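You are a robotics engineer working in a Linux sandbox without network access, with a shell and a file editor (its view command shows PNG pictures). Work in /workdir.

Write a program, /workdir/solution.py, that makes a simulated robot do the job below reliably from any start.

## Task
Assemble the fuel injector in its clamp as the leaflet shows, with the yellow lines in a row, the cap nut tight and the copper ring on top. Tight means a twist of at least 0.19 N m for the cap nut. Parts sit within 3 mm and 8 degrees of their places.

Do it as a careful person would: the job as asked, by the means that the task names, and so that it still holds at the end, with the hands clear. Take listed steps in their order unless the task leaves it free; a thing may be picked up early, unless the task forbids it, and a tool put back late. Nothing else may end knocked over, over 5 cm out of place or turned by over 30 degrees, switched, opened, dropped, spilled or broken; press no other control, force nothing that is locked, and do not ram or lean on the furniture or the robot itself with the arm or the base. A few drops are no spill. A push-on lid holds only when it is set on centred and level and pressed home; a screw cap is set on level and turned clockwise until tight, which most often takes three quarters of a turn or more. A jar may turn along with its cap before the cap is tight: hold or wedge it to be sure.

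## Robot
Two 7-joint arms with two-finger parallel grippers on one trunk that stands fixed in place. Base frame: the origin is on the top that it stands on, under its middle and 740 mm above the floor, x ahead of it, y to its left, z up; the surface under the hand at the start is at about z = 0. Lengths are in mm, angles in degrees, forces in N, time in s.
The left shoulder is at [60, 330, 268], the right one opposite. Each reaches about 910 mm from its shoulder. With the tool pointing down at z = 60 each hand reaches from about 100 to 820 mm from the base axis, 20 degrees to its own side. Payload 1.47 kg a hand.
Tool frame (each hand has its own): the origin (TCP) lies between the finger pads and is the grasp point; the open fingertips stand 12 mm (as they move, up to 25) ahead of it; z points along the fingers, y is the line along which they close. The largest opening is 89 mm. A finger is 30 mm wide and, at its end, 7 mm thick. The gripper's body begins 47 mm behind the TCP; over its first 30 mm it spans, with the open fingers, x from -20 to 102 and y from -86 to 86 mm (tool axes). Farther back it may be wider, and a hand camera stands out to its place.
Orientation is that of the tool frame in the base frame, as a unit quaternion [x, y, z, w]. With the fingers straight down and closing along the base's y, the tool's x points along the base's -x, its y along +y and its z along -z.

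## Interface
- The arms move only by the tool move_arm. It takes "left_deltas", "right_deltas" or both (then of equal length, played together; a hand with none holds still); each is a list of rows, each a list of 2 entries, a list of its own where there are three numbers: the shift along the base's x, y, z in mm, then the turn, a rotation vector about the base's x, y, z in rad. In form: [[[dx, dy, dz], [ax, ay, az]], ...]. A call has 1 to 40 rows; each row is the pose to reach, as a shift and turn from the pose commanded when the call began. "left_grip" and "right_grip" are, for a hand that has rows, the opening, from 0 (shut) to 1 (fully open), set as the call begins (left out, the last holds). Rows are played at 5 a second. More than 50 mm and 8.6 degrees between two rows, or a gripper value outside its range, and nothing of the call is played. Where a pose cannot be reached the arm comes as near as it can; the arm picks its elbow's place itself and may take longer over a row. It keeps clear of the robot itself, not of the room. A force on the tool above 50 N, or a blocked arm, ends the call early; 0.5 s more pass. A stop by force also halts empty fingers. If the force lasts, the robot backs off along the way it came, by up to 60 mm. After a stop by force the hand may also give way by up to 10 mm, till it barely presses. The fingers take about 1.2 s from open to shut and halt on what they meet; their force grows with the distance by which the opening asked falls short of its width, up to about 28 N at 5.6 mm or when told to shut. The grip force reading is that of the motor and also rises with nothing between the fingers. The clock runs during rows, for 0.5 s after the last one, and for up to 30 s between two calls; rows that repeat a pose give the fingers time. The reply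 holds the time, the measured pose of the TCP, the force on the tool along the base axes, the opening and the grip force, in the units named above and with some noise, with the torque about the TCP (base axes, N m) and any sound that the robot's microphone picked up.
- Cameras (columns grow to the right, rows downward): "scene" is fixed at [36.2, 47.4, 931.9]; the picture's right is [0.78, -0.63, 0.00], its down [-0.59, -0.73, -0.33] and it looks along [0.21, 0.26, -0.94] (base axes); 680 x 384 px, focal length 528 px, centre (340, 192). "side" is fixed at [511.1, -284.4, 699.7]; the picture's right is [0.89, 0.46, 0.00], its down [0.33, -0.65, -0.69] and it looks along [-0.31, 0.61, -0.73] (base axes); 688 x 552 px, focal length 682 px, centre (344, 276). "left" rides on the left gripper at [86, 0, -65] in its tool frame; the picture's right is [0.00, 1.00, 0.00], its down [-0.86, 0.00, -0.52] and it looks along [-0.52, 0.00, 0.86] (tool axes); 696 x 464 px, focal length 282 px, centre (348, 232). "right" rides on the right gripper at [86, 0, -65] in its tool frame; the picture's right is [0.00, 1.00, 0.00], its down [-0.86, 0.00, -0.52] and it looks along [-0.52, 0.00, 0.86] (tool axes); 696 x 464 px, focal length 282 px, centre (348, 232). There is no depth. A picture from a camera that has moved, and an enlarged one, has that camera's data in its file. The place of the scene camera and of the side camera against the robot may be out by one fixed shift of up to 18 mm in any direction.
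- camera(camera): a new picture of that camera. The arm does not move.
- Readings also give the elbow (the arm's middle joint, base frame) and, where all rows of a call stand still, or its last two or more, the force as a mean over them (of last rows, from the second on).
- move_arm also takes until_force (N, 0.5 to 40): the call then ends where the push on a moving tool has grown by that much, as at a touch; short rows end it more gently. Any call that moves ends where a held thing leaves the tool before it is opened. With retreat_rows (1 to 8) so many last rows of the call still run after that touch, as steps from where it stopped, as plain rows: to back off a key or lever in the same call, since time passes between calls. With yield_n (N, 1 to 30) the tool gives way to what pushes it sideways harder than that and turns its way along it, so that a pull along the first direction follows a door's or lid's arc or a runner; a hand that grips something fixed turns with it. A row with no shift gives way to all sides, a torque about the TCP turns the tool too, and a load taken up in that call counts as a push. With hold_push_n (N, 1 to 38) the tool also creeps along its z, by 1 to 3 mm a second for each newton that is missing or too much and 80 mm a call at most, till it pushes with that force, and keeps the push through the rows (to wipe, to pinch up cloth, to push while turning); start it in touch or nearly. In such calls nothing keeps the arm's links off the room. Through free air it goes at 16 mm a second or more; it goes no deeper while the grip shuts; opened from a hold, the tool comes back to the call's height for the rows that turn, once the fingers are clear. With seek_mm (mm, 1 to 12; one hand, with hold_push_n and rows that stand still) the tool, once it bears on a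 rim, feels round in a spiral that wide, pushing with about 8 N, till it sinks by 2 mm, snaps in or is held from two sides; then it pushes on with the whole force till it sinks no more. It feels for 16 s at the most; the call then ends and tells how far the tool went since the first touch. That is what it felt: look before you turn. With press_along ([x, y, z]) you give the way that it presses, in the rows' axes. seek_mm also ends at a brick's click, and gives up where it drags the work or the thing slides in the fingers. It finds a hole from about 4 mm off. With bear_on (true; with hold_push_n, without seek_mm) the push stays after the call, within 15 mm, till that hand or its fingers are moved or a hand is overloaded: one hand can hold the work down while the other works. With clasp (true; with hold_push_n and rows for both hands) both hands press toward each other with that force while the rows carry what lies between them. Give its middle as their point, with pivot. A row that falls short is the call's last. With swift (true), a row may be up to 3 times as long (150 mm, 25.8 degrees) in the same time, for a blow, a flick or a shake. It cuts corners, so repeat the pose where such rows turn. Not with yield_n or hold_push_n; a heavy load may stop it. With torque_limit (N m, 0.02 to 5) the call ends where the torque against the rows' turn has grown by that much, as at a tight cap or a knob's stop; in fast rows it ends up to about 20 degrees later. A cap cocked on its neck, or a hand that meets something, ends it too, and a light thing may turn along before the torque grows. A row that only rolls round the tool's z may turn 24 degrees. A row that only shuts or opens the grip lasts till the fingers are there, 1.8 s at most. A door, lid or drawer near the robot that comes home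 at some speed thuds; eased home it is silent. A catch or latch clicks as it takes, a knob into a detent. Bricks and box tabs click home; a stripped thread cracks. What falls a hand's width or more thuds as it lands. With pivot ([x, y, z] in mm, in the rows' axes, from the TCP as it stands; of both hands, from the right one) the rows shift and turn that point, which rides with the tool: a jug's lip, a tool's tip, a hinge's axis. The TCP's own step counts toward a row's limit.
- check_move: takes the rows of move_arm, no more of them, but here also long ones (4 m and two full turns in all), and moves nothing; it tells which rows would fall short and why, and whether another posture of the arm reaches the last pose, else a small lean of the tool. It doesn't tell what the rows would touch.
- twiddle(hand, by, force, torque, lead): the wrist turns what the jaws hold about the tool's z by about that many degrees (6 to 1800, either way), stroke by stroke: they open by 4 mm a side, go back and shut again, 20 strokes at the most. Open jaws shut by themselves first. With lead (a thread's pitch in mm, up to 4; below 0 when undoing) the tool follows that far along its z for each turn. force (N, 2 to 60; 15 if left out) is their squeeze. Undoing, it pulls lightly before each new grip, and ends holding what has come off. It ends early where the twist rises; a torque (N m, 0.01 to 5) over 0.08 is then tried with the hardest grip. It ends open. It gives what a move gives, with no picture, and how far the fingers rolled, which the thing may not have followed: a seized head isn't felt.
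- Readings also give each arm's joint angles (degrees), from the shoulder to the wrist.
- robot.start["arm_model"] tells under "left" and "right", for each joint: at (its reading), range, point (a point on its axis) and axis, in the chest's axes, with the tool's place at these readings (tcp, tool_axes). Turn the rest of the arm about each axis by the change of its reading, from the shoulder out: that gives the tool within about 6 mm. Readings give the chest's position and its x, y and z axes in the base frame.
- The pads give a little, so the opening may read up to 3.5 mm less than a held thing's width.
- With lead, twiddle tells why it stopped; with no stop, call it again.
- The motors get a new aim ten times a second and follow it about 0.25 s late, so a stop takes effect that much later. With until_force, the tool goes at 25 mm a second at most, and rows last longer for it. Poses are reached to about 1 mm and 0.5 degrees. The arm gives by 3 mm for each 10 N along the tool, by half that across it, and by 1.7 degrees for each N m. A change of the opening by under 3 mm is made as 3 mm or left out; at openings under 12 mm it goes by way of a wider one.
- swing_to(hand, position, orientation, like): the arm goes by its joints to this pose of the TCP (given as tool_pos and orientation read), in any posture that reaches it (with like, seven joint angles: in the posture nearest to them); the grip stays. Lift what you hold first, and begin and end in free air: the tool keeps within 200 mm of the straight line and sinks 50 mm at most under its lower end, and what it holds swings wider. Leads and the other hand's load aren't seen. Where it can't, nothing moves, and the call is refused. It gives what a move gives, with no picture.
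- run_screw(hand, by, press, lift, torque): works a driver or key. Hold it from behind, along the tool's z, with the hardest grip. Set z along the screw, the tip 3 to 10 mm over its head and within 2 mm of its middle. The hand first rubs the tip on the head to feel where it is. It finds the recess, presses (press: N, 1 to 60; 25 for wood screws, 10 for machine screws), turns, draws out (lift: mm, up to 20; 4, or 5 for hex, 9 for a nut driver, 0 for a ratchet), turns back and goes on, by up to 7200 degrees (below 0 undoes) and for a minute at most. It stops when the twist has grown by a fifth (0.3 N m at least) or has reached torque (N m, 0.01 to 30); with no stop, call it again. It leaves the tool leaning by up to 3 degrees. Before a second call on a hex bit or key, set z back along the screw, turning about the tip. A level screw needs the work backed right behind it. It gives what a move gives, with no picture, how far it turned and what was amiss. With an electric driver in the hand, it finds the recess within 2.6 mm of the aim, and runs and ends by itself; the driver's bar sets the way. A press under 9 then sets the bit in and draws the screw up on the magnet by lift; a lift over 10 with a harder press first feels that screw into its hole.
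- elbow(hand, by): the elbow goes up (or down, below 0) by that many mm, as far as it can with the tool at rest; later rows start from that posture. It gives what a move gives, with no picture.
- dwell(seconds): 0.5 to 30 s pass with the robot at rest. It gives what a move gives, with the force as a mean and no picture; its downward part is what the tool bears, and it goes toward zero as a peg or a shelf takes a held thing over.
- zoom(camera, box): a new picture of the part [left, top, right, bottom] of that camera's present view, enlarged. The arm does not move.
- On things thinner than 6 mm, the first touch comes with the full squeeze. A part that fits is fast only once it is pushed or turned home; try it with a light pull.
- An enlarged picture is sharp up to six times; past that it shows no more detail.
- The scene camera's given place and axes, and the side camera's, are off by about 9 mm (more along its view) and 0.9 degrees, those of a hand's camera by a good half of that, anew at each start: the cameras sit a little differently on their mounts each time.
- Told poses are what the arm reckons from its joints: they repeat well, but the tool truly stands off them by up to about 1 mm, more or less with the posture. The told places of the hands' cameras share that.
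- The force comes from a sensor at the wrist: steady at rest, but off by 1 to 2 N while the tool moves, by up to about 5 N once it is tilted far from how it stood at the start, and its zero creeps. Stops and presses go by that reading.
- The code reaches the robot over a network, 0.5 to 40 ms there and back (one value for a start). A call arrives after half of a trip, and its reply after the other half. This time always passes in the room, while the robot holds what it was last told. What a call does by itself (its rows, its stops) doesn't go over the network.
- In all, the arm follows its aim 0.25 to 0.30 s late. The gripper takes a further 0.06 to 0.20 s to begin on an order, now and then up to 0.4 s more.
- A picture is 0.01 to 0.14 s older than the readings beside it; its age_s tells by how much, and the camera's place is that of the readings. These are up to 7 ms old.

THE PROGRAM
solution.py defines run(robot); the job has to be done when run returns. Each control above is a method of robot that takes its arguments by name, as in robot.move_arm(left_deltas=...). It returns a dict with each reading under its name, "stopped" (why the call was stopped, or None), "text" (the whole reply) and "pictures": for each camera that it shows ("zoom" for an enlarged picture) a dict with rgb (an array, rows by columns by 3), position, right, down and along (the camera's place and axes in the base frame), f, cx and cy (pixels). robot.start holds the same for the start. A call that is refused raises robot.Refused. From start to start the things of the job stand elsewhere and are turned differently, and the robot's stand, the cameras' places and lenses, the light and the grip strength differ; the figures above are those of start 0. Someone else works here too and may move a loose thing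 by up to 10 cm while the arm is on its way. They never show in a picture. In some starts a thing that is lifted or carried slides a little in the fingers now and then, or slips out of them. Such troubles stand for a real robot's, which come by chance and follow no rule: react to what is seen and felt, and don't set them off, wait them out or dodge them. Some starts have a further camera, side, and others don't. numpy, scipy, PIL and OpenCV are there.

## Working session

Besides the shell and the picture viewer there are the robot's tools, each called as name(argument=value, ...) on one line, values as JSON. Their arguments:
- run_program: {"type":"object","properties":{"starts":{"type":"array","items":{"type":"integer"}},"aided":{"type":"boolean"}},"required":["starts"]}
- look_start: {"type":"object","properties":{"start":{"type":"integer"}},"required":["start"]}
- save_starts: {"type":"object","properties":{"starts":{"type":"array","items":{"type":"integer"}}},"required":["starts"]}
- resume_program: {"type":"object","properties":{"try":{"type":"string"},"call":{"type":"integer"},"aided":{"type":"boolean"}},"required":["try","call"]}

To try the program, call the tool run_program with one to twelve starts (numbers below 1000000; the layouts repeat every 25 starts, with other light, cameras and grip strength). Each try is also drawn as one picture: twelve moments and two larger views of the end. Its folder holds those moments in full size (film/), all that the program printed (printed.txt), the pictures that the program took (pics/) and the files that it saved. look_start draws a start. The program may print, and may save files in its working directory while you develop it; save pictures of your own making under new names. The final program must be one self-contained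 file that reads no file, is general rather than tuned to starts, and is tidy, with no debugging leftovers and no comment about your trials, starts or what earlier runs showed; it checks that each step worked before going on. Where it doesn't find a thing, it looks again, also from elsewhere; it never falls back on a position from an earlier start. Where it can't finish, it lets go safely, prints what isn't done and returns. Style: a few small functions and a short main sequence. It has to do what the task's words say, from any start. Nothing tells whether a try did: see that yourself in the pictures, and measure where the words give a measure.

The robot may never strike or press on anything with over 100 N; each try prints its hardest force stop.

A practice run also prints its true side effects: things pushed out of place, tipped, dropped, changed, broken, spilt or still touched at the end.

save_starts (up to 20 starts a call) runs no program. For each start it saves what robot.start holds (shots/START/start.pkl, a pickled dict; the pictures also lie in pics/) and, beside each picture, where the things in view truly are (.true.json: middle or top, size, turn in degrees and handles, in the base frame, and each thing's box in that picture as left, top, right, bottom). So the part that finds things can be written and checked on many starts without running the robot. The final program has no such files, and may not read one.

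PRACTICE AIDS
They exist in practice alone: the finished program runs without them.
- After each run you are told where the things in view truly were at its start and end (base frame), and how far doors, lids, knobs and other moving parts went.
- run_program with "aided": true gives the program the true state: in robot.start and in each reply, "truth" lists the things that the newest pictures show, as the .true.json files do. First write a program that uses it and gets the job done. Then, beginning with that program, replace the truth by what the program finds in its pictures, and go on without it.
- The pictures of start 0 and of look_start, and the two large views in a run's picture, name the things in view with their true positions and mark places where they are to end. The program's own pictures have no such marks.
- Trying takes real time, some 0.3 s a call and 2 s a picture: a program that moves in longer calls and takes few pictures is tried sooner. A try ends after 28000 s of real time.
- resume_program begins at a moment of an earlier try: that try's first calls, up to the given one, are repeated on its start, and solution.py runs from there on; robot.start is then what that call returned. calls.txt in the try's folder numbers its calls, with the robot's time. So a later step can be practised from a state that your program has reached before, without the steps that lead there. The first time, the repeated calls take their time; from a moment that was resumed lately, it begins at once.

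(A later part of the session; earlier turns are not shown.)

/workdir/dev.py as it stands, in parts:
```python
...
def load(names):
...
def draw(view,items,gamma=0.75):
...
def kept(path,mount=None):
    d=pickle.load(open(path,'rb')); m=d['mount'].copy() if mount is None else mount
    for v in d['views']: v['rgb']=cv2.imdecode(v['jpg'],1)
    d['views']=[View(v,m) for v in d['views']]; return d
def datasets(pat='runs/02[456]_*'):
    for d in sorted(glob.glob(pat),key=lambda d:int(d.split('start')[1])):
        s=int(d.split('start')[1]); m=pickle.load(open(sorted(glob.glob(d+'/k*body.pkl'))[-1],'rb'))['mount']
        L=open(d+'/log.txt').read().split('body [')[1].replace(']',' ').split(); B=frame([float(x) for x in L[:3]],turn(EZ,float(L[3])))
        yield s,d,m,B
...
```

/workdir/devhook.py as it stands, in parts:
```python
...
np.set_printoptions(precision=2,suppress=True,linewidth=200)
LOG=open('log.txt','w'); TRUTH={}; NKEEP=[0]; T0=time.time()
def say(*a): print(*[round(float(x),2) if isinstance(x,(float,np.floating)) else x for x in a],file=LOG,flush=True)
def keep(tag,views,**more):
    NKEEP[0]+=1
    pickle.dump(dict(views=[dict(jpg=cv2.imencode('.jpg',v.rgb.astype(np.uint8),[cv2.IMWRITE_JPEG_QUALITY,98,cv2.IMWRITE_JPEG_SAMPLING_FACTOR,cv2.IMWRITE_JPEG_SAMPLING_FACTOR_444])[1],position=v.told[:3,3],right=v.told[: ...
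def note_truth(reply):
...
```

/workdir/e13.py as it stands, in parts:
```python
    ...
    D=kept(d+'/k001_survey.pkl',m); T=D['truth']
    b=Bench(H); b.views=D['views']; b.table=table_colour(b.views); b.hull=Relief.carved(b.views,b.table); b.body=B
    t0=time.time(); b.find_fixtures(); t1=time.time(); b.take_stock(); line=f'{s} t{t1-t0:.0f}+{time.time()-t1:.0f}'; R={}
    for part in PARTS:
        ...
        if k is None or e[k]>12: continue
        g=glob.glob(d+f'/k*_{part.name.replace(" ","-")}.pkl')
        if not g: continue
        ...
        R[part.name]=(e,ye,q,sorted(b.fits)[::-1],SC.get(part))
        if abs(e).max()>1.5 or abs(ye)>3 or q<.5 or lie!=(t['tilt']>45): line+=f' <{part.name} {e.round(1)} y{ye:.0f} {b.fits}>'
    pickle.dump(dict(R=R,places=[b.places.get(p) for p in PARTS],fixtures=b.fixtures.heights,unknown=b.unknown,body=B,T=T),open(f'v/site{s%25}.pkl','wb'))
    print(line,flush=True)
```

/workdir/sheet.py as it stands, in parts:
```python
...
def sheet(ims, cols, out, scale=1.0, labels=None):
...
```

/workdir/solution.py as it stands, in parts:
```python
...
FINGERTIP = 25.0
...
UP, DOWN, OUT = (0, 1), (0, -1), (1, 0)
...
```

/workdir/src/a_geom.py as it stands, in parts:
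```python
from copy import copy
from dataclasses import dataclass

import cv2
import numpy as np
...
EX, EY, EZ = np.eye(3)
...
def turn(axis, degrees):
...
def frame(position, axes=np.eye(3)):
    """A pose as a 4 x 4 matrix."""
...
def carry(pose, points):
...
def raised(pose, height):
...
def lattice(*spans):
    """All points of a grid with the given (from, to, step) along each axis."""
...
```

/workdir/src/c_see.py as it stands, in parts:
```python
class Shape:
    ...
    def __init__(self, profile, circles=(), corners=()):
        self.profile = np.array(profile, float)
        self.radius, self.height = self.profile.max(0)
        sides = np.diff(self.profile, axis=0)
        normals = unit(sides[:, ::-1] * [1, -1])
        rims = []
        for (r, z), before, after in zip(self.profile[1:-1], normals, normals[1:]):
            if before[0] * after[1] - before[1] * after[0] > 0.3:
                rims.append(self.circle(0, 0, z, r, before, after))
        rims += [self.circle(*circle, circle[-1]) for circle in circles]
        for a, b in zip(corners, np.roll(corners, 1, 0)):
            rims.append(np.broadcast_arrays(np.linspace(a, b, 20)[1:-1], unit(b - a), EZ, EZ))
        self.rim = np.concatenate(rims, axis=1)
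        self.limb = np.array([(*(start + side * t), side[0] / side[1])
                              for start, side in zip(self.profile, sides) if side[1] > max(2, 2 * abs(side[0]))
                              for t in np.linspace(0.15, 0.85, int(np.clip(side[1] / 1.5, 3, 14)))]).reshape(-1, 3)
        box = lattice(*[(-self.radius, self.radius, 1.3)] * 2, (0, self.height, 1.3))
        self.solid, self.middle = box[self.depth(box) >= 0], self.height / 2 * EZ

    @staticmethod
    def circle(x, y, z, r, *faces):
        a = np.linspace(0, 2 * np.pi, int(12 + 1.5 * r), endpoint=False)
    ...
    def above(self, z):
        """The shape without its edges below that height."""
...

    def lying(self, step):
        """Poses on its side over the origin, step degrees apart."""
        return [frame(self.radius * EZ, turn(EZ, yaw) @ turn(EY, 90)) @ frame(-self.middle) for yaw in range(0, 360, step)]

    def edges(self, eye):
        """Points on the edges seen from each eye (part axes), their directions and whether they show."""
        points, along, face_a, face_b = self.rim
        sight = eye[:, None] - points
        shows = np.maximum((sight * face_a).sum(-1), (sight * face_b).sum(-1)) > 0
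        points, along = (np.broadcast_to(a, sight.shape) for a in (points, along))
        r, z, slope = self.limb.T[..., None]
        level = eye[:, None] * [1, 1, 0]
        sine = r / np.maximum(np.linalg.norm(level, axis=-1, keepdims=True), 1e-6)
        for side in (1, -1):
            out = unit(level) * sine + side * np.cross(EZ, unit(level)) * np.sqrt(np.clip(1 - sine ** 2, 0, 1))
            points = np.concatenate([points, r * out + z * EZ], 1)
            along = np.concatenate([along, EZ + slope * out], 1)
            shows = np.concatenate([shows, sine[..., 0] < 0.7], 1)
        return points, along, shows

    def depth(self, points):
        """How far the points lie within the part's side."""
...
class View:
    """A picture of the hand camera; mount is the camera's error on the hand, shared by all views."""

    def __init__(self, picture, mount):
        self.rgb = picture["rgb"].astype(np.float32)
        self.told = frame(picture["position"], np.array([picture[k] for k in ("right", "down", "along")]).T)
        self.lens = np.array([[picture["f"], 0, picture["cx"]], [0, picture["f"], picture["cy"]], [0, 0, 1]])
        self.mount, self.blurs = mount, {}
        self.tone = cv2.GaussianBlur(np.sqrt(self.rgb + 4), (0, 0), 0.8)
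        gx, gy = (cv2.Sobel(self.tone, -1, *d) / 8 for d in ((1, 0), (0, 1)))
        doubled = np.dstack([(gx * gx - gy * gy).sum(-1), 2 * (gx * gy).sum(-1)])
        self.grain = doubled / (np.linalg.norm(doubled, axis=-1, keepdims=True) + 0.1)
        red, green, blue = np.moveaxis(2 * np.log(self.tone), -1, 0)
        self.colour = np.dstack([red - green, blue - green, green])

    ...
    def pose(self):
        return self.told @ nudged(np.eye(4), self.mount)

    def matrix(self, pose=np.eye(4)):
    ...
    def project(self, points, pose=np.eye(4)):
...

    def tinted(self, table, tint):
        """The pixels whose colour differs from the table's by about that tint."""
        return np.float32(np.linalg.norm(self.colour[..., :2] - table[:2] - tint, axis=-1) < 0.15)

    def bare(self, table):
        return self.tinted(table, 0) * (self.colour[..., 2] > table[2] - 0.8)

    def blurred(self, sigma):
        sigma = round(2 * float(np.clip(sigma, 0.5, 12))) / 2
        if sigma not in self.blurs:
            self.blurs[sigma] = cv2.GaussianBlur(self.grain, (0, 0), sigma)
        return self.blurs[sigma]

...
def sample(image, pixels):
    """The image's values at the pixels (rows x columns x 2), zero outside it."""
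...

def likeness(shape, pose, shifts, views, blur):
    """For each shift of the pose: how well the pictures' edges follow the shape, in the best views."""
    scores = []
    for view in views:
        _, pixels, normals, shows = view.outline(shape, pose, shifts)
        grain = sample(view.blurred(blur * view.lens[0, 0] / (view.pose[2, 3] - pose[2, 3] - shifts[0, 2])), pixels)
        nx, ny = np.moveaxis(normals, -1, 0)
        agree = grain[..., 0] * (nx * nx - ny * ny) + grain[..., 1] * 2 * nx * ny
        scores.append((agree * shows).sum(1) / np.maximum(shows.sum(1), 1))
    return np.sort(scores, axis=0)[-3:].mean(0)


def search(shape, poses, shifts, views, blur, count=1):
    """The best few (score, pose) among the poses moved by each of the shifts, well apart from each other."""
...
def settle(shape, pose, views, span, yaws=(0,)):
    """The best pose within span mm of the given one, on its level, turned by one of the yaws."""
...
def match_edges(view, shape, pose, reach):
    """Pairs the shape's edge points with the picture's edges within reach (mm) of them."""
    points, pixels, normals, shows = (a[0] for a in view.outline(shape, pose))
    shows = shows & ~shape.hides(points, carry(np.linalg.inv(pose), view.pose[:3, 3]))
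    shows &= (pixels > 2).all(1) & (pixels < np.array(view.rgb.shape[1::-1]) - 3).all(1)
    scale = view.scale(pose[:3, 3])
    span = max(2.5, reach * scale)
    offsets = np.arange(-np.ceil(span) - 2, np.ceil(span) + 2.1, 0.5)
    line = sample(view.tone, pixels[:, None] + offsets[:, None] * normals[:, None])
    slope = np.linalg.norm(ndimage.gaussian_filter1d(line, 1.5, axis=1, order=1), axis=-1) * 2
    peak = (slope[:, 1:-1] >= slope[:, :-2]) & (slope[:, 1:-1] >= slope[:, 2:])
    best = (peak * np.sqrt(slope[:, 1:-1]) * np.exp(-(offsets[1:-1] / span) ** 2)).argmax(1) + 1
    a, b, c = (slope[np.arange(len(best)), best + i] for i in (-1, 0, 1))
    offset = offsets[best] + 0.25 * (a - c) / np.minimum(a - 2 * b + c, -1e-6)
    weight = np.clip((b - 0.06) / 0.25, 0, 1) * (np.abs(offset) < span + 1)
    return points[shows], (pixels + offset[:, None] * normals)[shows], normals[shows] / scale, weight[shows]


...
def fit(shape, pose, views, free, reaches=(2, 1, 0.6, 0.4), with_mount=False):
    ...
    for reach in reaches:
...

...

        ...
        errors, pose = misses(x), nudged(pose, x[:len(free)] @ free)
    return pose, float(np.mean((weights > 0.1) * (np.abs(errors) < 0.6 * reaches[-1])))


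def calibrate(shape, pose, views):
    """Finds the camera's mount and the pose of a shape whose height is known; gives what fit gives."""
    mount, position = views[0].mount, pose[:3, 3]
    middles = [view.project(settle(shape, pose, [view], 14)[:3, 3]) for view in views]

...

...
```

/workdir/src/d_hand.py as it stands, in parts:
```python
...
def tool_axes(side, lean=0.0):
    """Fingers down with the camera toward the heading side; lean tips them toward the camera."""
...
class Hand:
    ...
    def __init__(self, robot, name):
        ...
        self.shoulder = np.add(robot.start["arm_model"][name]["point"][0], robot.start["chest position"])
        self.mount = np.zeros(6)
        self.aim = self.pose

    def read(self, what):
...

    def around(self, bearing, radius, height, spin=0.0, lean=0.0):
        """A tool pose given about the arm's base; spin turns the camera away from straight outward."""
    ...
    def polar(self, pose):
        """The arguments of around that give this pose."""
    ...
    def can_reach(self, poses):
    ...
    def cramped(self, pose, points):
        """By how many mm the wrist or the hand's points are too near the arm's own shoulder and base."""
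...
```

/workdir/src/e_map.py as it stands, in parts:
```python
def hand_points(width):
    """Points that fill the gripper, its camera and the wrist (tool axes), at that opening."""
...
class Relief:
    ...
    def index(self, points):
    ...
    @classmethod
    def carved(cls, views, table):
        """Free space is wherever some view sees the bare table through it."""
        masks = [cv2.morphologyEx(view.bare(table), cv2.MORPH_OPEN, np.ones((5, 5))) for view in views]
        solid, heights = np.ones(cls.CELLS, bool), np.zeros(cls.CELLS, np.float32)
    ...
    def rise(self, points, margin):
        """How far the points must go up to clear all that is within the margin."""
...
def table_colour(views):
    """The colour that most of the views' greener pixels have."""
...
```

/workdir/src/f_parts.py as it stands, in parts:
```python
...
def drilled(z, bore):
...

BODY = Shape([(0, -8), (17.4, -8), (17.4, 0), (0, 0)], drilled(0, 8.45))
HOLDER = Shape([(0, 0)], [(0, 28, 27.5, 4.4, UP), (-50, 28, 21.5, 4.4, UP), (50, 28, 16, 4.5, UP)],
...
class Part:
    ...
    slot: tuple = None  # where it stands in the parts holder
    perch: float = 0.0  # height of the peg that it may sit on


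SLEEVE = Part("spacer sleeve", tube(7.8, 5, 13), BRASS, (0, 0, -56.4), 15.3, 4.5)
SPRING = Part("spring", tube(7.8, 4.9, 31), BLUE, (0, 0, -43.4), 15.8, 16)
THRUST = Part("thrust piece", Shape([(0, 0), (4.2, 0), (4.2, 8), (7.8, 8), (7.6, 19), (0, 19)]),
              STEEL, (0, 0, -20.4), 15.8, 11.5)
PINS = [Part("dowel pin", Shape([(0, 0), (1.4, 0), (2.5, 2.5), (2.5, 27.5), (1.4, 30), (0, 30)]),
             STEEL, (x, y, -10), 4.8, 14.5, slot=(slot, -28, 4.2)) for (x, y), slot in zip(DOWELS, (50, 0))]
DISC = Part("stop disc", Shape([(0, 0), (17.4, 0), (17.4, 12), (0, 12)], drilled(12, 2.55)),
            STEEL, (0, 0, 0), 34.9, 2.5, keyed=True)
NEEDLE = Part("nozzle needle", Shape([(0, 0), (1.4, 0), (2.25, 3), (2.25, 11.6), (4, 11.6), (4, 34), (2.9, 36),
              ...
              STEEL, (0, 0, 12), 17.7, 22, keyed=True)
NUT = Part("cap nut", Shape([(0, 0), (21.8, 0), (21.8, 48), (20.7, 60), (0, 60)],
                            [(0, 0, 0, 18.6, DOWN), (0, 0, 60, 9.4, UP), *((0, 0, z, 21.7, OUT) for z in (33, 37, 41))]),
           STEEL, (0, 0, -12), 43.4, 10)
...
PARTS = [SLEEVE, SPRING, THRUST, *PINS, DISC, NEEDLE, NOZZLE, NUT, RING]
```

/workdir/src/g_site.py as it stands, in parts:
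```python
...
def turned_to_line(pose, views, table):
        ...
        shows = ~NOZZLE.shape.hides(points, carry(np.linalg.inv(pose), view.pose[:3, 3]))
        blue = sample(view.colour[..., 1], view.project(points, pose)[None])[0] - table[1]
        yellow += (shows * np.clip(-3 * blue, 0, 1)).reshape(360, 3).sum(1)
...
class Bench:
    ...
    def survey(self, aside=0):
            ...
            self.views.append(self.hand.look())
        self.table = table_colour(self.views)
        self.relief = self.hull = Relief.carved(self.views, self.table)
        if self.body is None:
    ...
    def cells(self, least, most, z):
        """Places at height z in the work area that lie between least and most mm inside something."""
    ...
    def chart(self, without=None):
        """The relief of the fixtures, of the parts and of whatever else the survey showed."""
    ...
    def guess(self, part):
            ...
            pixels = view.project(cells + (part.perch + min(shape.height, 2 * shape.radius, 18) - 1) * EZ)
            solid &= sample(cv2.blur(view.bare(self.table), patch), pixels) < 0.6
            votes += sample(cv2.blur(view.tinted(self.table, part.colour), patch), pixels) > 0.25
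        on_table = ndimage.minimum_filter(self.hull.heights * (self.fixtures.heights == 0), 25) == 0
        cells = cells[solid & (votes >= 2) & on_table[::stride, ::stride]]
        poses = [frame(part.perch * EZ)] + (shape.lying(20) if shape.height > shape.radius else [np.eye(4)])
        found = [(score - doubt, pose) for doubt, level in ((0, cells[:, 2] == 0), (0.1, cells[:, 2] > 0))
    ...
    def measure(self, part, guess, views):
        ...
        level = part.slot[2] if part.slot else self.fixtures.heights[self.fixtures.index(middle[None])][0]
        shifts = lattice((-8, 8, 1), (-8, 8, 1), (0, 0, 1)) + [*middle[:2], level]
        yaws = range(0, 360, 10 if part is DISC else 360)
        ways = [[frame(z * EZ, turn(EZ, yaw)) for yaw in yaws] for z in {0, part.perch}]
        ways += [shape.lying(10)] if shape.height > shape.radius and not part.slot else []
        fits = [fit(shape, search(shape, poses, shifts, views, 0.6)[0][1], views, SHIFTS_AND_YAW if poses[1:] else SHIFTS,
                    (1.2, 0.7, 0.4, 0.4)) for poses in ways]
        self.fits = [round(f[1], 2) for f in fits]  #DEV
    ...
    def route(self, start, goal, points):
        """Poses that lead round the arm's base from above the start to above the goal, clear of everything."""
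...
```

```bash
cd /workdir && grep -h body runs/02[45]*/log.txt | tr -s ' '; cat > e14.py <<'E'
import dev; dev.load('abcdefg'); dev.SC={}; from dev import *
ims=[]
for s,d,m,B in datasets():
    for (s_,part) in ((38,NUT),(42,NUT),(35,NUT),(44,SPRING),(28,SPRING),(33,None)):
        if s!=s_: continue
        if part is None:
            V=kept(glob.glob(d+'/k*body.pkl')[-1],m)['views'][::4]; it=[(BODY,B)]
        else:
            V=kept(glob.glob(d+f'/k*_{part.name.replace(" ","-")}.pkl')[0],m)['views']; it=[(part.shape,pickle.load(open(f'v/site{s%25}.pkl','rb'))['places'][PARTS.index(part)])]
        for v in V: ims.append(cv2.resize(cv2.getRectSubPix(draw(v,it),(440,440) if part is NUT else (330,330),(348,232)),(330,330),interpolation=cv2.INTER_AREA))
sheet(ims,4,'v/a.png')
E
python e14.py
```

```text
body [173.42 403.35 100.4 ] -175.39 0.81 [-0.91 -4.46 -6.44 -0.22 -0.23 0.19]
body [302.36 281.75 100.4 ] 172.19 0.65 [ 0.22 0.43 -2.33 0.03 -0.23 -0.28]
body [292.25 208.68 100.4 ] 174.78 0.82 [-4.24 3.21 -1.43 0.1 0.13 0.14]
body [268.62 328.21 100.4 ] -174.14 0.93 [-5.78 2.28 2.95 -0.04 -0.17 -0.12]
body [326.96 188.25 100.4 ] 178.86 0.94 [ 0.9 -1.33 2.27 0.08 0.2 0.04]
body [208.68 394.07 100.4 ] -176.31 0.94 [ 1.21 -2.66 -4.01 -0.34 -0.25 0.09]
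body [312.39 188.64 100.4 ] 174.33 0.85 [ 4.43 -3.35 3.12 0.15 0.25 -0.18]
body [309.11 163.74 100.4 ] 170.95 0.87 [ 4.86 3.78 -0.22 0.04 -0.17 0.07]
body [241.84 368.97 100.4 ] -166.24 0.89 [ 4.38 1.62 -4.51 -0.7 0.22 -0.08]
body [274.9 241.14 100.4 ] -175.73 0.92 [ 5.82 1.25 3.53 -0.18 0.56 0.31]
body [241.8 359.22 100.4 ] -172.68 0.94 [ 1.7 2.88 -5.56 0.28 0.19 -0.22]
body [363.82 274.42 100.4 ] 167.06 0.9 [-1.17 -0.29 -5.96 -0.07 -0.4 -0.23]
body [315.19 218.92 100.4 ] -175.42 0.93 [4.86 3.38 2.61 0.64 0.21 0.25]
body [349.84 252.79 100.4 ] 167.38 0.75 [ 2.19 1.34 -6.13 -0.05 0.09 0.02]
```

View /workdir/v/a.png

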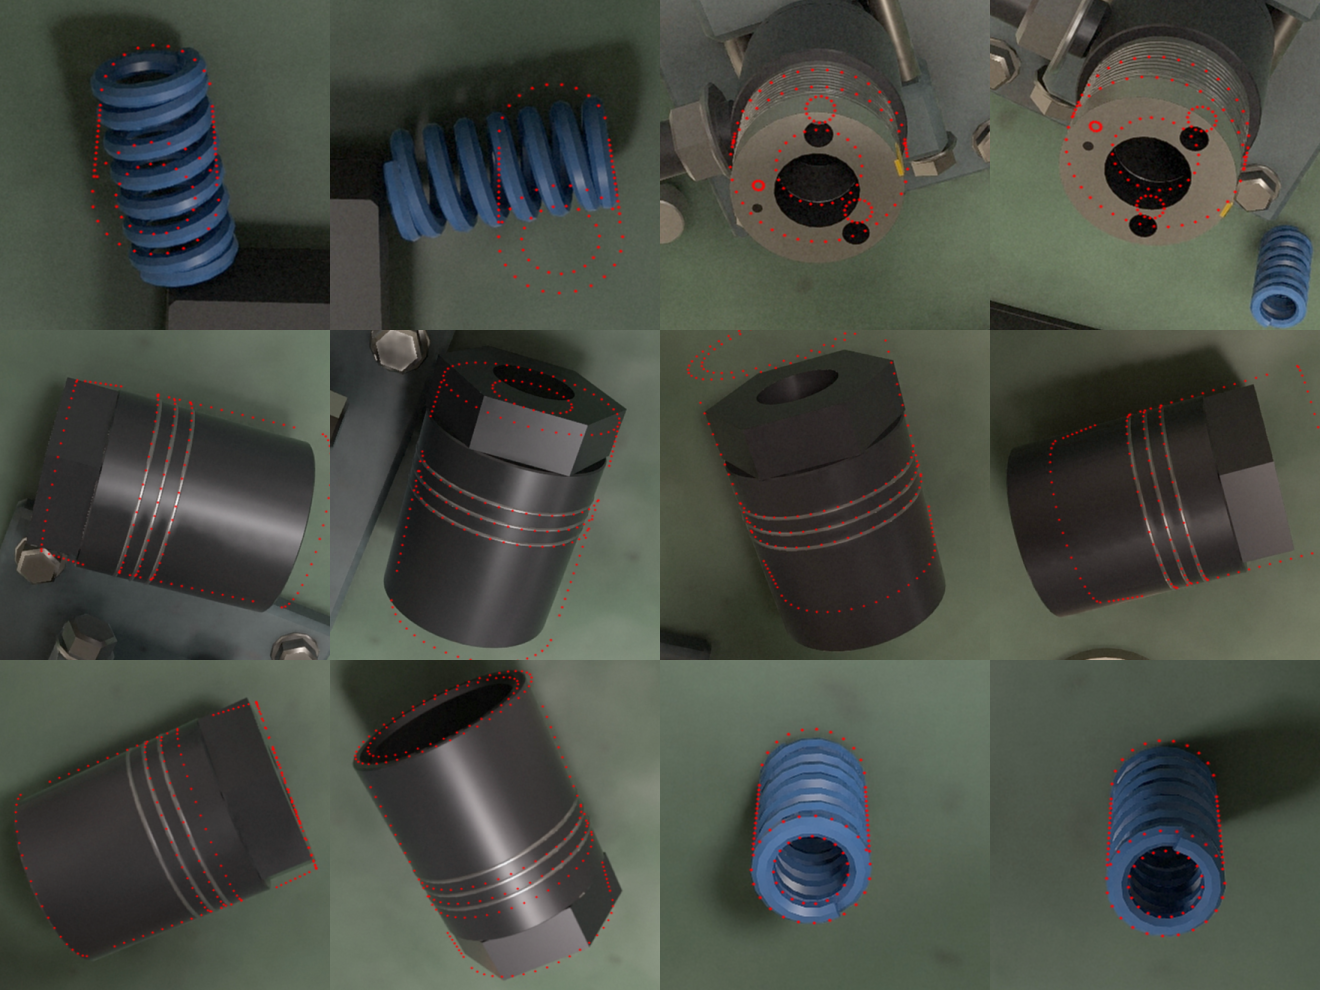

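```bash
cd /workdir && python - <<'E'
import re
p='src/c_see.py'; s=open(p).read()
s=s.replace('''        self.solid, self.middle = box[self.depth(box) >= 0], self.height / 2 * EZ
''','''        self.solid, self.middle = box[self.depth(box) >= 0], self.height / 2 * EZ
        self.core = np.array([turn(EZ, 137 * i) @ [0.6 * self.depth(z * EZ), 0, z]
                              for i, z in enumerate(np.linspace(0.3, 0.95, 16) * self.height)])
''')
s=s.replace('''    """A picture of the hand camera; mount is the camera's error on the hand, shared by all views."""

    def __init__(self, picture, mount):''','''    """A picture of a hand camera. All views of that camera share mount, its error on the hand, and
    table, the colour in which it sees the table."""

    def __init__(self, picture, mount, table):''')
s=s.replace("self.mount, self.blurs = mount, {}","self.mount, self.table, self.blurs = mount, table, {}")
s=s.replace("def tinted(self, table, tint):","def tinted(self, tint):").replace("- table[:2] - tint","- self.table[:2] - tint")
s=s.replace('''    def bare(self, table):
        return self.tinted(table, 0) * (self.colour[..., 2] > table[2] - 0.8)
''','''    @cached_property
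    def bare(self):
        return self.tinted(0) * (self.colour[..., 2] > self.table[2] - 0.8)
''')
s=s.replace('''    def blurred(self, sigma):
''','''    def blurred(self, sigma):
        """The directions of the edges, spread over about sigma pixels; even texture cancels out."""
''')
s=s.replace("self.blurs[sigma] = cv2.GaussianBlur(self.grain, (0, 0), sigma)","""near, wide = (cv2.GaussianBlur(self.grain, (0, 0), s) for s in (sigma, 2 * sigma + 3))
            self.blurs[sigma] = (near - 0.8 * wide) * np.hypot(1, sigma / 1.8)""")
s=s.replace('''        scores.append((agree * shows).sum(1) / np.maximum(shows.sum(1), 1))
    return np.sort(scores, axis=0)[-3:].mean(0)''','''        scores.append((agree * shows).sum(1) / np.maximum(shows.sum(1), 1))
        gaps.append(sample(view.bare, view.project(carry(pose, shape.core) + shifts[:, None])).mean(1))
    return np.sort(scores, axis=0)[-3:].mean(0) - 0.4 * np.sort(gaps, axis=0)[-3:].mean(0)''')
s=s.replace('''    """For each shift of the pose: how well the pictures' edges follow the shape, in the best views."""
    scores = []''','''    """For each shift of the pose: how well the edges in the best views follow the shape, less how much
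    bare table shows through it."""
    scores, gaps = [], []''')
s=s.replace('''        nx, ny = np.moveaxis(normals, -1, 0)
        agree = grain[..., 0] * (nx * nx - ny * ny) + grain[..., 1] * 2 * nx * ny
        scores.append((agree * shows)''','''        scores.append((agreement(grain, normals) * shows)''')
s=s.replace('''def likeness(''','''def agreement(grain, normals):
    """Near 1 where the grain is that of a clear edge with this normal, near -1 across it."""
    nx, ny = np.moveaxis(normals, -1, 0)
    return grain[..., 0] * (nx * nx - ny * ny) + grain[..., 1] * 2 * nx * ny


def likeness(''')
s=s.replace('''    weight = np.clip((b - 0.06) / 0.25, 0, 1) * (np.abs(offset) < span + 1)
    return points[shows], (pixels + offset[:, None] * normals)[shows], normals[shows] / scale, weight[shows]''','''    pixels = pixels + offset[:, None] * normals
    weight = np.clip(3 * agreement(sample(view.blurred(1.5), pixels[None])[0], normals) - 0.2, 0, 1)
    return points[shows], pixels[shows], normals[shows] / scale, (weight * (np.abs(offset) < span + 1))[shows]''')
s=s.replace("float(np.mean((weights > 0.1) * (np.abs(errors) < 0.6 * reaches[-1])))","float(np.mean(weights * (np.abs(errors) < 0.7 * reaches[-1])))")
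s=s.replace('''    middles = [view.project(settle(shape, pose, [view], 14)[:3, 3]) for view in views]''','''    middles = [view.project(settle(shape, pose, [view], 14, range(0, 360, 12))[:3, 3]) for view in views]''')
open(p,'w').write(s)
p='src/a_geom.py'; s=open(p).read(); s=s.replace('import dataclass\n','import dataclass\nfrom functools import cached_property\n'); open(p,'w').write(s)
p='src/e_map.py'; s=open(p).read(); s=s.replace('view.bare(table)','view.bare').replace('views, table):','views):'); open(p,'w').write(s)
p='src/g_site.py'; s=open(p).read()
s=s.replace('view.bare(self.table)','view.bare').replace('tinted(self.table, ','tinted(').replace('views, self.table)','views)').replace('views, table)','views)').replace('- table[1]','- view.table[1]').replace('self.table = table_colour','self.hand.table[:] = table_colour')
s=s.replace('''        ways += [shape.lying(10)] if shape.height > shape.radius and not part.slot else []
''','''        if shape.height > shape.radius and not part.slot:
            ways += [shape.lying(10)[i:i + 12] for i in (0, 12, 24)]
''')
s=s.replace("poses = [frame(part.perch * EZ)] + (shape.lying(20) if shape.height > shape.radius else [np.eye(4)])","poses = sum(part.attitudes(20), [])")
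a=s.index("        yaws = range(0, 360, 10 if"); b=s.index("        fits = [")
s=s[:a]+s[b:].replace("for poses in ways]","for poses in part.attitudes(10)]")
open(p,'w').write(s)
p='src/f_parts.py'; s=open(p).read()
s=s.replace("(33, 37, 41)","(29, 33, 37)").replace("drilled(0, 8.45))","drilled(0, 8.45)).above(-1)")
s=s.replace('''may sit on
''','''may sit on

    def attitudes(self, step):
        """The ways in which it may rest over the origin: groups of poses, step degrees apart."""
        yaws = [frame(0, turn(EZ, yaw)) for yaw in range(0, 360, step)]
        groups = [[raised(pose, z) for pose in yaws[:None if self is DISC else 1]] for z in {0, self.perch}]
        if self.shape.height > self.shape.radius and not self.slot:
            lying = frame(self.shape.radius * EZ, turn(EY, 90)) @ frame(-self.shape.middle)
            groups += [list(group @ lying) for group in np.array_split(yaws, 3)]
        return groups
''')
open(p,'w').write(s)
p='src/c_see.py'; s=open(p).read()
a=s.index("    def lying("); b=s.index("    def edges("); s=s[:a]+s[b:]; open(p,'w').write(s)
p='src/d_hand.py'; s=open(p).read()
s=s.replace("self.mount = np.zeros(6)\n        self.aim = self.pose","self.mount, self.table = np.zeros(6), np.zeros(3)\n        self.aim, self.load = self.pose, np.zeros((0, 3))").replace(", self.mount)\n",", self.mount, self.table)\n")
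s=s.replace('''    def around(''','''    def points(self):
        """Points that fill the hand and what it holds (tool axes)."""
        return np.r_[hand_points(self.read("gripper_width")), self.load]

    def around(''')
open(p,'w').write(s)
p='dev.py'; s=open(p).read()
s=s.replace("    d['views']=[View(v,m) for v in d['views']]; return d","""    tb=d['table'] if 'table' in d else TABLE
    d['views']=[View(v,m,tb) for v in d['views']]
    if 'survey' in path: tb[:]=table_colour(d['views'])
    return d
import numpy; TABLE=numpy.zeros(3); SC={}
def say(*a): pass
def keep(*a,**k): pass
def true(n): pass""")
open(p,'w').write(s)
p='devhook.py'; s=open(p).read(); s=s.replace("truth=dict(TRUTH)","table=views[0].table.copy(),truth=dict(TRUTH)").replace("TRUTH={};","TRUTH={}; SC={};"); open(p,'w').write(s)
p='e13.py'; s=open(p).read()
s=s.replace("b.table=table_colour(b.views); ","").replace(",b.table)",")")
s=s.replace("    t0=time.time(); b.find_f","    V=kept(sorted(glob.glob(d+'/k*body.pkl'))[-1],m)['views']; m0=m.copy(); m[:]=0; b.body,qb=calibrate(BODY,frame(B[:3,3]+[3,-3,0]),V); B=b.body\n    t0=time.time(); b.find_f").replace("line=f'{s} t","line=f'{s} b{qb:.2f} dm{abs(m-m0).max():.1f} t").replace("body=B,","body=B,mount=m,")
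open(p,'w').write(s)
E
grep -n "View(" src/d_hand.py
cat > par <<'E'
export OMP_NUM_THREADS=1 OPENBLAS_NUM_THREADS=1
f=$1; shift; a=(); b=(); i=0; for s in "$@"; do if ((i++%2)); then a+=($s); else b+=($s); fi; done
python $f ${a[@]} > o1.txt 2>&1 & python $f ${b[@]} > o2.txt 2>&1; wait; cat o1.txt o2.txt | sed 's/np.float..//g' | tr -s ' ' | tr -d '()'
E
chmod +x par; sed -i '1i #!/bin/bash' par; ./par e13.py 25 27 28 30 31 33 35 38 41 42 44 45 46 47
```

```text
98:            return View(self.robot.camera(camera=self.name)["pictures"][self.name], self.mount, self.table)
103:        return View(self.robot.zoom(camera=self.name, box=box)["pictures"]["zoom"], self.mount, self.table)
27 b0.94 dm0.0 t10+42 <nozzle needle [2.7 5.3 0.2] y0 [0.11]> <cap nut [-1.8 0.5 -0.3] y0 [0.12, 0.09, 0.48, 0.39]>
30 b0.75 dm0.2 t10+49 <nozzle needle [ 8.4 3. -0.5] y0 [0.15]>
33 b0.90 dm2.2 t10+57 <spring [-0.4 0.2 -1.5] y0 [0.74, 0.27, 0.12, 0.17]> <nozzle needle [ 0.6 0.2 -0.3] y0 [0.48]> <cap nut [-1.7 0.2 0.4] y3 [0.08, 0.36, 0.45, 0.15]>
38 b0.82 dm0.5 t10+46 <spring [-0.6 -0.3 -2.1] y0 [0.72, 0.27, 0.43, 0.25]> <nozzle [0.1 0. 1. ] y0 [0.48, 0.09, 0.09, 0.09]> <cap nut [ 0.7 -5.6 -0.1] y-179 [0.06, 0.4, 0.12, 0.4]>
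42 b0.89 dm0.0 t10+32 <nozzle needle [ 0.9 7.8 -2.1] y0 [0.17]>
45 b0.94 dm0.1 t8+34 <cap nut [-1.6 0.3 0.6] y-2 [0.07, 0.1, 0.43, 0.36]>
47 b0.93 dm0.0 t10+44 <spring [ 0.2 -0.1 -1.6] y0 [0.71, 0.27, 0.17, 0.19]> <dowel pin [ 0.4 -0.3 0.1] y0 [0.41]> <nozzle needle [-7.4 5. -2.7] y0 [0.1]>
25 b0.85 dm0.1 t11+56 [nozzle #1 e141 [0.15, 0.14, 0.14, 0.03, 0.03, 0.03]] <cap nut [ 0.9 -0.6 0.9] y1 [0.08, 0.36, 0.31, 0.09]>
28 b0.96 dm0.0 t11+54 <spring [0.2 0.2 0.4] y-1 [0.27, 0.36, 0.34, 0.28]> [nozzle #1 e0 [0.16, 0.15, 0.15, 0.04, 0.03, 0.02]]
31 b0.89 dm0.0 t11+53 <cap nut [-0.9 -0.1 1. ] y-2 [0.08, 0.35, 0.12, 0.38]>
35 b0.94 dm0.1 t10+58 <nozzle needle [ 6.2 5.5 -0.5] y0 [0.17]> <cap nut [7.1 1.4 0.9] y-179 [0.11, 0.38, 0.44, 0.1]>
41 b0.93 dm0.0 t10+28 <spring [-0.1 -0.4 -1.6] y0 [0.76, 0.21, 0.16, 0.19]> <nozzle needle [ 2.2 7. -2.1] y0 [0.19]>
44 b0.86 dm0.1 t8+36 <spring [ 2. 0.2 -0.9] y0 [0.77, 0.14, 0.21, 0.18]> <nozzle needle [ 1.6 7.7 -0.9] y0 [0.18]> <cap nut [ 1.4 0.3 -0.3] y-1 [0.08, 0.45, 0.36, 0.13]>
46 b0.95 dm0.1 t9+42 <nozzle needle [4.3 6.7 0.5] y0 [0.13]>
```

```bash
cd /workdir && cat > e14.py <<'E'
import dev; dev.load('abcdefg'); from dev import *
ims=[]; DS={s:(d,m,B) for s,d,m,B in datasets()}
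for a in sys.argv[1:]:
    s,part=a.split(':'); s=int(s); part=eval(part); d,m,B=DS[s]; S=pickle.load(open(f'v/site{s%25}.pkl','rb'))
    V=kept(glob.glob(d+f'/k*_{part.name.replace(" ","-")}.pkl')[0],S['mount'])['views']; it=[(part.shape,S['places'][PARTS.index(part)])]
    for v in V: ims.append(cv2.resize(cv2.getRectSubPix(draw(v,it,0.6),(440,440) if part is NUT else (330,330),(348,232)),(300,300),interpolation=cv2.INTER_AREA))
sheet(ims,4,'v/a.png')
E
python e14.py 35:NUT 38:NUT 27:NUT 44:NUT 42:NEEDLE 47:NEEDLE
```

```text
(no output)
```

View /workdir/v/a.png

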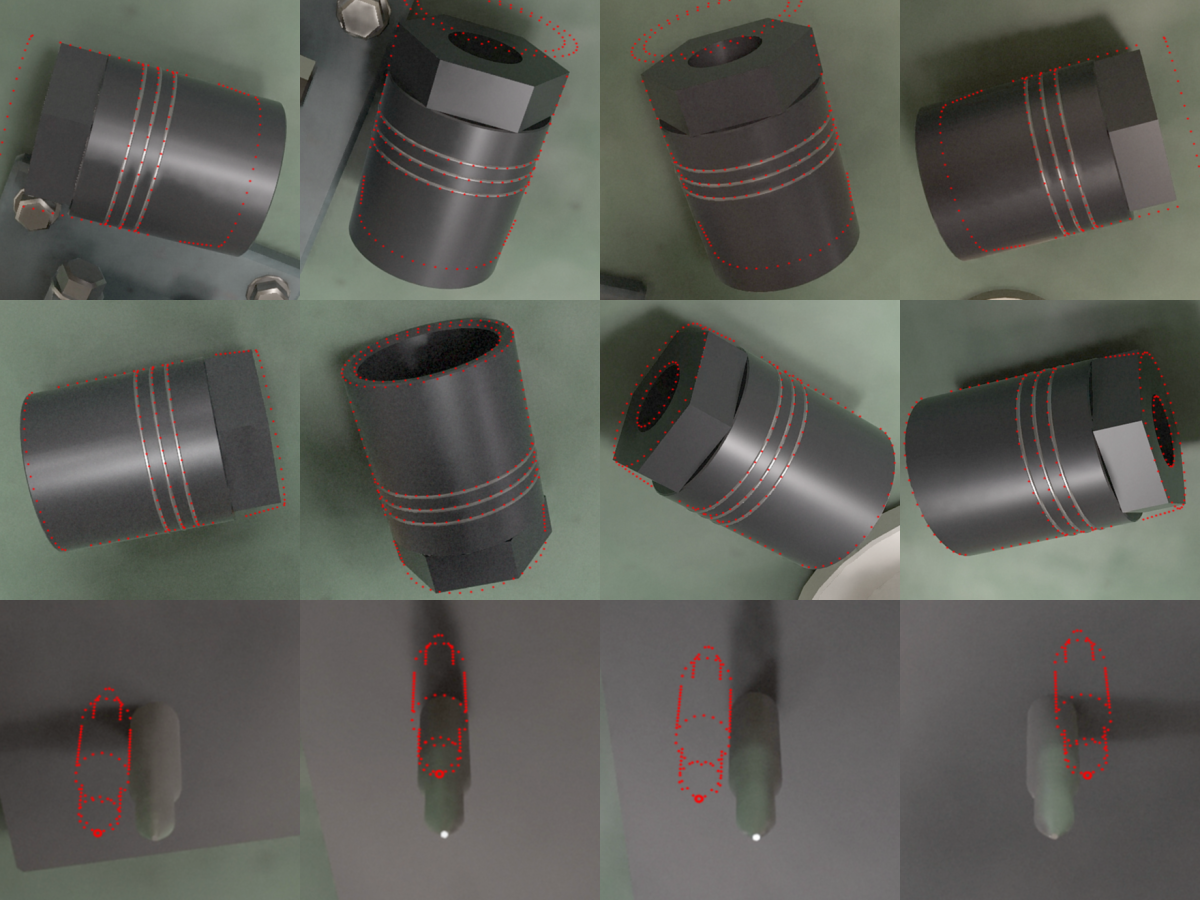

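```bash
cd /workdir && python - <<'E'
import dev; dev.load('abcdefg'); from dev import *
o=[]
for s,d,m,B in datasets():
    r=[]
    for f in (d+'/k001_survey.pkl',glob.glob(d+'/k*needle.pkl')[0]):
        D=pickle.load(open(f,'rb')); v=D['views'][1]; v['rgb']=cv2.imdecode(v['jpg'],1); v=View(v,m,TABLE)
        gx, gy = (cv2.Sobel(v.tone, -1, *d_) / 8 for d_ in ((1, 0), (0, 1)))
        r.append(np.median(np.hypot((gx * gx - gy * gy).sum(-1), 2 * (gx * gy).sum(-1))))
    o.append('%d:%.3f/%.3f'%(s,*r))
print(*o)
E
```

```text
25:0.006/0.003 26:0.005/0.002 27:0.012/0.012 28:0.008/0.008 29:0.005/0.003 30:0.008/0.009 31:0.004/0.001 32:0.004/0.002 33:0.012/0.013 34:0.004/0.003 35:0.004/0.003 36:0.007/0.003 37:0.005/0.004 38:0.007/0.004 39:0.005/0.003 40:0.007/0.005 41:0.009/0.008 42:0.005/0.002 43:0.004/0.002 44:0.005/0.003 45:0.004/0.002 46:0.004/0.003 47:0.005/0.003 48:0.005/0.004 49:0.007/0.005
```

```bash
cd /workdir && python - <<'E'
p='src/c_see.py'; s=open(p).read()
s=s.replace('''        self.grain = doubled / (np.linalg.norm(doubled, axis=-1, keepdims=True) + 0.1)
''','''        strength = np.linalg.norm(doubled, axis=-1, keepdims=True)
        self.grain = doubled / (strength + 4 * np.median(strength) + 0.02)
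''')
s=s.replace("np.linspace(0.3, 0.95, 16)","np.linspace(0.2, 0.8, 16)")
s=s.replace("- 0.4 * np.sort(gaps, axis=0)[-3:].mean(0)","- 0.3 * (shape.radius > 5) * np.sort(gaps, axis=0)[-3:].mean(0)")
open(p,'w').write(s)
p='src/f_parts.py'; s=open(p).read()
s=s.replace("*((0, 0, z, 21.7, OUT) for z in (29, 33, 37))","(0, 0, 46, 21.7, OUT)").replace("(21.8, 48), (20.7, 60)","(21.8, 46), (20.7, 60)")
open(p,'w').write(s)
p='src/g_site.py'; s=open(p).read()
s=s.replace('''        poses = sum(part.attitudes(20), [])
        found = [(score - doubt, pose) for doubt, level in ((0, cells[:, 2] == 0), (0.1, cells[:, 2] > 0))
                 for score, pose in search(shape, poses, cells[level], self.views, shape.radius / 12, 3)]
''','''        ways, blur = part.attitudes(20), shape.radius / 12
        found = search(shape, sum(ways, []), cells[cells[:, 2] == 0], self.views, blur, 3)
        found += [(score - 0.1, pose) for score, pose in search(shape, ways[0], cells[cells[:, 2] > 0], self.views, blur, 3)]
''')
s=s.replace("shifts = lattice((-8, 8, 1), (-8, 8, 1), (0, 0, 1)) + [*middle[:2], level]","shifts = lattice((-8, 8, 1), (-8, 8, 1), (0, 0, 1)) * (0.6 if part.slot else 1) + [*middle[:2], level]")
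open(p,'w').write(s)
p='e13.py'; s=open(p).read()
s=s.replace("or q<.5 or","or q<.45 or (part is not SLEEVE and part is not SPRING and len(b.fits)>1 and sorted(b.fits)[-2]>q-.1) or").replace("abs(e).max()>1.5","abs(e[:2]).max()>1.3")
open(p,'w').write(s)
E
./par e13.py $(seq 25 49)
```

```text
Still running in the background as job /tmp/bash_jobs.1000/34a075ae53a1 (pid 3173).
```

```bash
cd /workdir && cat > /tmp/h_grasp.py <<'E'
@dataclass
class Grasp:
    cost: float
    hold: np.ndarray  # the tool's pose in the part's axes
    pick: np.ndarray
    place: np.ndarray
    opening: float


def holds(part, leans):
    """Ways for the pads to lie on the part with their lowest corner at its free length: (cost, hold)."""
    axis = np.outer(np.arange(max(part.free, 0) + 0.25, part.shape.height, 0.5), EZ)
    axis = axis[np.abs(part.shape.depth(axis) - part.width / 2) < 0.6]
    for lean, aside in product(leans, (-24, -20, -15, -10, -6, -3, 3, 6, 10, 15, 20, 24)):
        axes = tool_axes(0, lean)
        hold = frame([aside, 0, part.free] - axes @ [-15 if lean > 0 else 15, 0, FINGERTIP], axes)
        x, _, z = carry(np.linalg.inv(hold), axis).T
        touched = np.hypot(np.maximum(np.abs(x) - 11, 0), np.maximum(np.abs(z - 6) - 15, 0)) < 4
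        share = touched.sum() / min(len(axis), 56)
        if share > 0.65:
            yield 40 * max(0, 1 - share) + 0.4 * abs(x[touched].mean()) + 0.3 * abs(lean), hold


def awkwardness(hand, relief, pose, opening, fingers=True):
    """A cost for how near the hand is to the things around it and to the ends of its reach."""
    points = hand_points(opening)
    placed, in_finger = carry(pose, points), points[:, 2] > -34
    cost = 10 * hand.cramped(pose, points) + (hand.polar(pose)[3] / 45) ** 2
    for margin, weight in ((2, 1000), (4, 30), (8, 10), (14, 4)):
        cost += weight * (relief.rise(placed[~in_finger], margin + 6) > -4
                          or fingers and relief.rise(placed[in_finger], margin) > -1)
    return cost


def grasps(bench, part, goal):
    """All ways to take the part where it rests and to hold it at the goal, the best first."""
    hand, relief, pose = bench.hand, bench.chart(without=part), bench.places[part]
    turns = [frame(0, turn(EZ, yaw)) for yaw in range(0, 360, 15)]
    if pose[2, 2] > 0.5:
        starts, leans = [pose @ turned for turned in turns], range(-36, 37, 9)
    else:
        ends = [pose, pose @ frame(2 * part.shape.middle, turn(EX, 180))][:1 + part.reversible]
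        starts = [end @ turned for end in ends for turned in turns[::12]]
        leans = [sign * lean for sign in (1, -1) for lean in range(45, 100, 9)]
    found = []
    for cost, hold in holds(part, leans):
        places = [goal @ turned @ hold for turned in turns[::12 if part in PINS else 1]]
        places = [(awkwardness(hand, relief, place, part.width + 8, False), place) for place in places]
        for (i, start), (gap, doubt) in product(enumerate(starts), ((12, 0), (7, 8))):
            pick = start @ hold
            if pick[2, 2] < -0.6:
                own = cost + doubt + awkwardness(hand, relief, pick, part.width + gap)
                found += [Grasp(own + more, hold, pick, place, part.width + gap)
                          for more, place in (places[i:i + 1] if part.keyed else places) if own + more < 1000]
    return sorted(found, key=lambda grasp: grasp.cost)


def plan(bench, part, goal):
    """The best grasp whose two ends the arm can reach, or None."""
    hand, asked = bench.hand, {}

    def reaches(end, pose):
        key = (end, *np.rint(hand.polar(pose)[3:] / [15, 9]))
        if key not in asked and len(asked) < 60:
            asked[key] = hand.can_reach([*bench.route(hand.aim, pose, hand_points(part.width)), pose])
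        return asked.get(key)

    return next((g for g in grasps(bench, part, goal) if reaches("pick", g.pick) and reaches("place", g.place)), None)
E
sleep 200; cat /tmp/bash_jobs.1000/34a075ae53a1/stdout
```

```text
26 b0.96 dm0.0 t9+31
28 b0.97 dm0.0 t12+30 <spring [0.3 0. 0.1] y-2 [0.29, 0.37, 0.37, 0.31]> <cap nut [-0.1 -0.1 0.5] y2 [0.1, 0.23, 0.43, 0.42]>
30 b0.75 dm0.2 t12+32 <cap nut [-0.4 -0.6 1.3] y-179 [0.14, 0.13, 0.39, 0.34]>
32 b0.95 dm0.1 t9+41 <cap nut [-0.9 -1.1 -0.4] y0 [0.09, 0.42, 0.12, 0.51]>
34 b0.97 dm0.1 t11+34 <cap nut [-0.8 0.3 0.7] y180 [0.09, 0.46, 0.16, 0.46]>
36 b0.94 dm0.1 t10+27
38 b0.87 dm0.6 t10+31 <cap nut [-1. 1. 0.6] y0 [0.11, 0.35, 0.15, 0.37]>
40 b0.95 dm0.2 t10+20 <cap nut [-0.6 -0.1 0.4] y179 [0.09, 0.35, 0.14, 0.42]>
42 b0.90 dm0.0 t10+22 <spacer sleeve [-1.3 0.1 -0.2] y0 [0.85, 0.27, 0.39, 0.37]> <cap nut [-0. 1.3 0.8] y180 [0.12, 0.53, 0.49, 0.1]> <copper ring [-0.1 1.3 0.3] y0 [0.33, 0.73]>
44 b0.89 dm0.1 t8+24 <spring [ 2. 0.2 -0.9] y0 [0.82, 0.22, 0.18, 0.22]>
46 b0.98 dm0.1 t8+29 <cap nut [-0.8 0.7 0.5] y1 [0.08, 0.38, 0.43, 0.09]>
48 b0.96 dm0.1 t9+30
25 b0.86 dm0.1 t11+39 [stop disc #1 e280 [0.11, 0.1, 0.1, 0.01, 0.01, 0.01]] [nozzle #2 e91 [0.21, 0.15, 0.15, 0.04, 0.04, 0.02]] <cap nut [-0. -0.2 0.3] y0 [0.09, 0.34, 0.25, 0.11]>
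27 b0.95 dm0.0 t11+31 <cap nut [-0.7 -0.2 0.5] y-180 [0.15, 0.16, 0.37, 0.4]>
29 b0.87 dm0.1 t10+28 <cap nut [0.2 0.5 0.7] y-179 [0.13, 0.15, 0.42, 0.43]>
31 b0.92 dm0.0 t11+36
33 b0.92 dm2.2 t10+40 <cap nut [0.4 0.3 0.5] y-178 [0.12, 0.3, 0.26, 0.19]>
35 b0.97 dm0.1 t11+40 <cap nut [ 0.5 -0.6 -0.4] y-0 [0.12, 0.38, 0.32, 0.18]>
37 b0.96 dm0.1 t11+34 <cap nut [-0.4 0.8 0.3] y1 [0.1, 0.43, 0.15, 0.39]>
39 b0.98 dm0.1 t10+22 <cap nut [ 0.4 -0. 0.1] y180 [0.15, 0.24, 0.34, 0.39]>
41 b0.96 dm0.0 t10+17 <cap nut [ 0.3 -0. 0.7] y179 [0.09, 0.33, 0.14, 0.39]>
43 b0.93 dm0.0 t8+18 <cap nut [-0.8 -0. 0.3] y0 [0.06, 0.08, 0.34, 0.41]>
45 b0.97 dm0.1 t8+24 <cap nut [-0.8 0.2 0.7] y-1 [0.1, 0.11, 0.35, 0.31]>
47 b0.95 dm0.0 t9+29 <cap nut [ 0.2 -0.2 -0.1] y0 [0.13, 0.46, 0.42, 0.11]>
49 b0.94 dm0.1 t9+28 <cap nut [ 0.8 -0.5 0.8] y0 [0.12, 0.34, 0.09, 0.42]>
```

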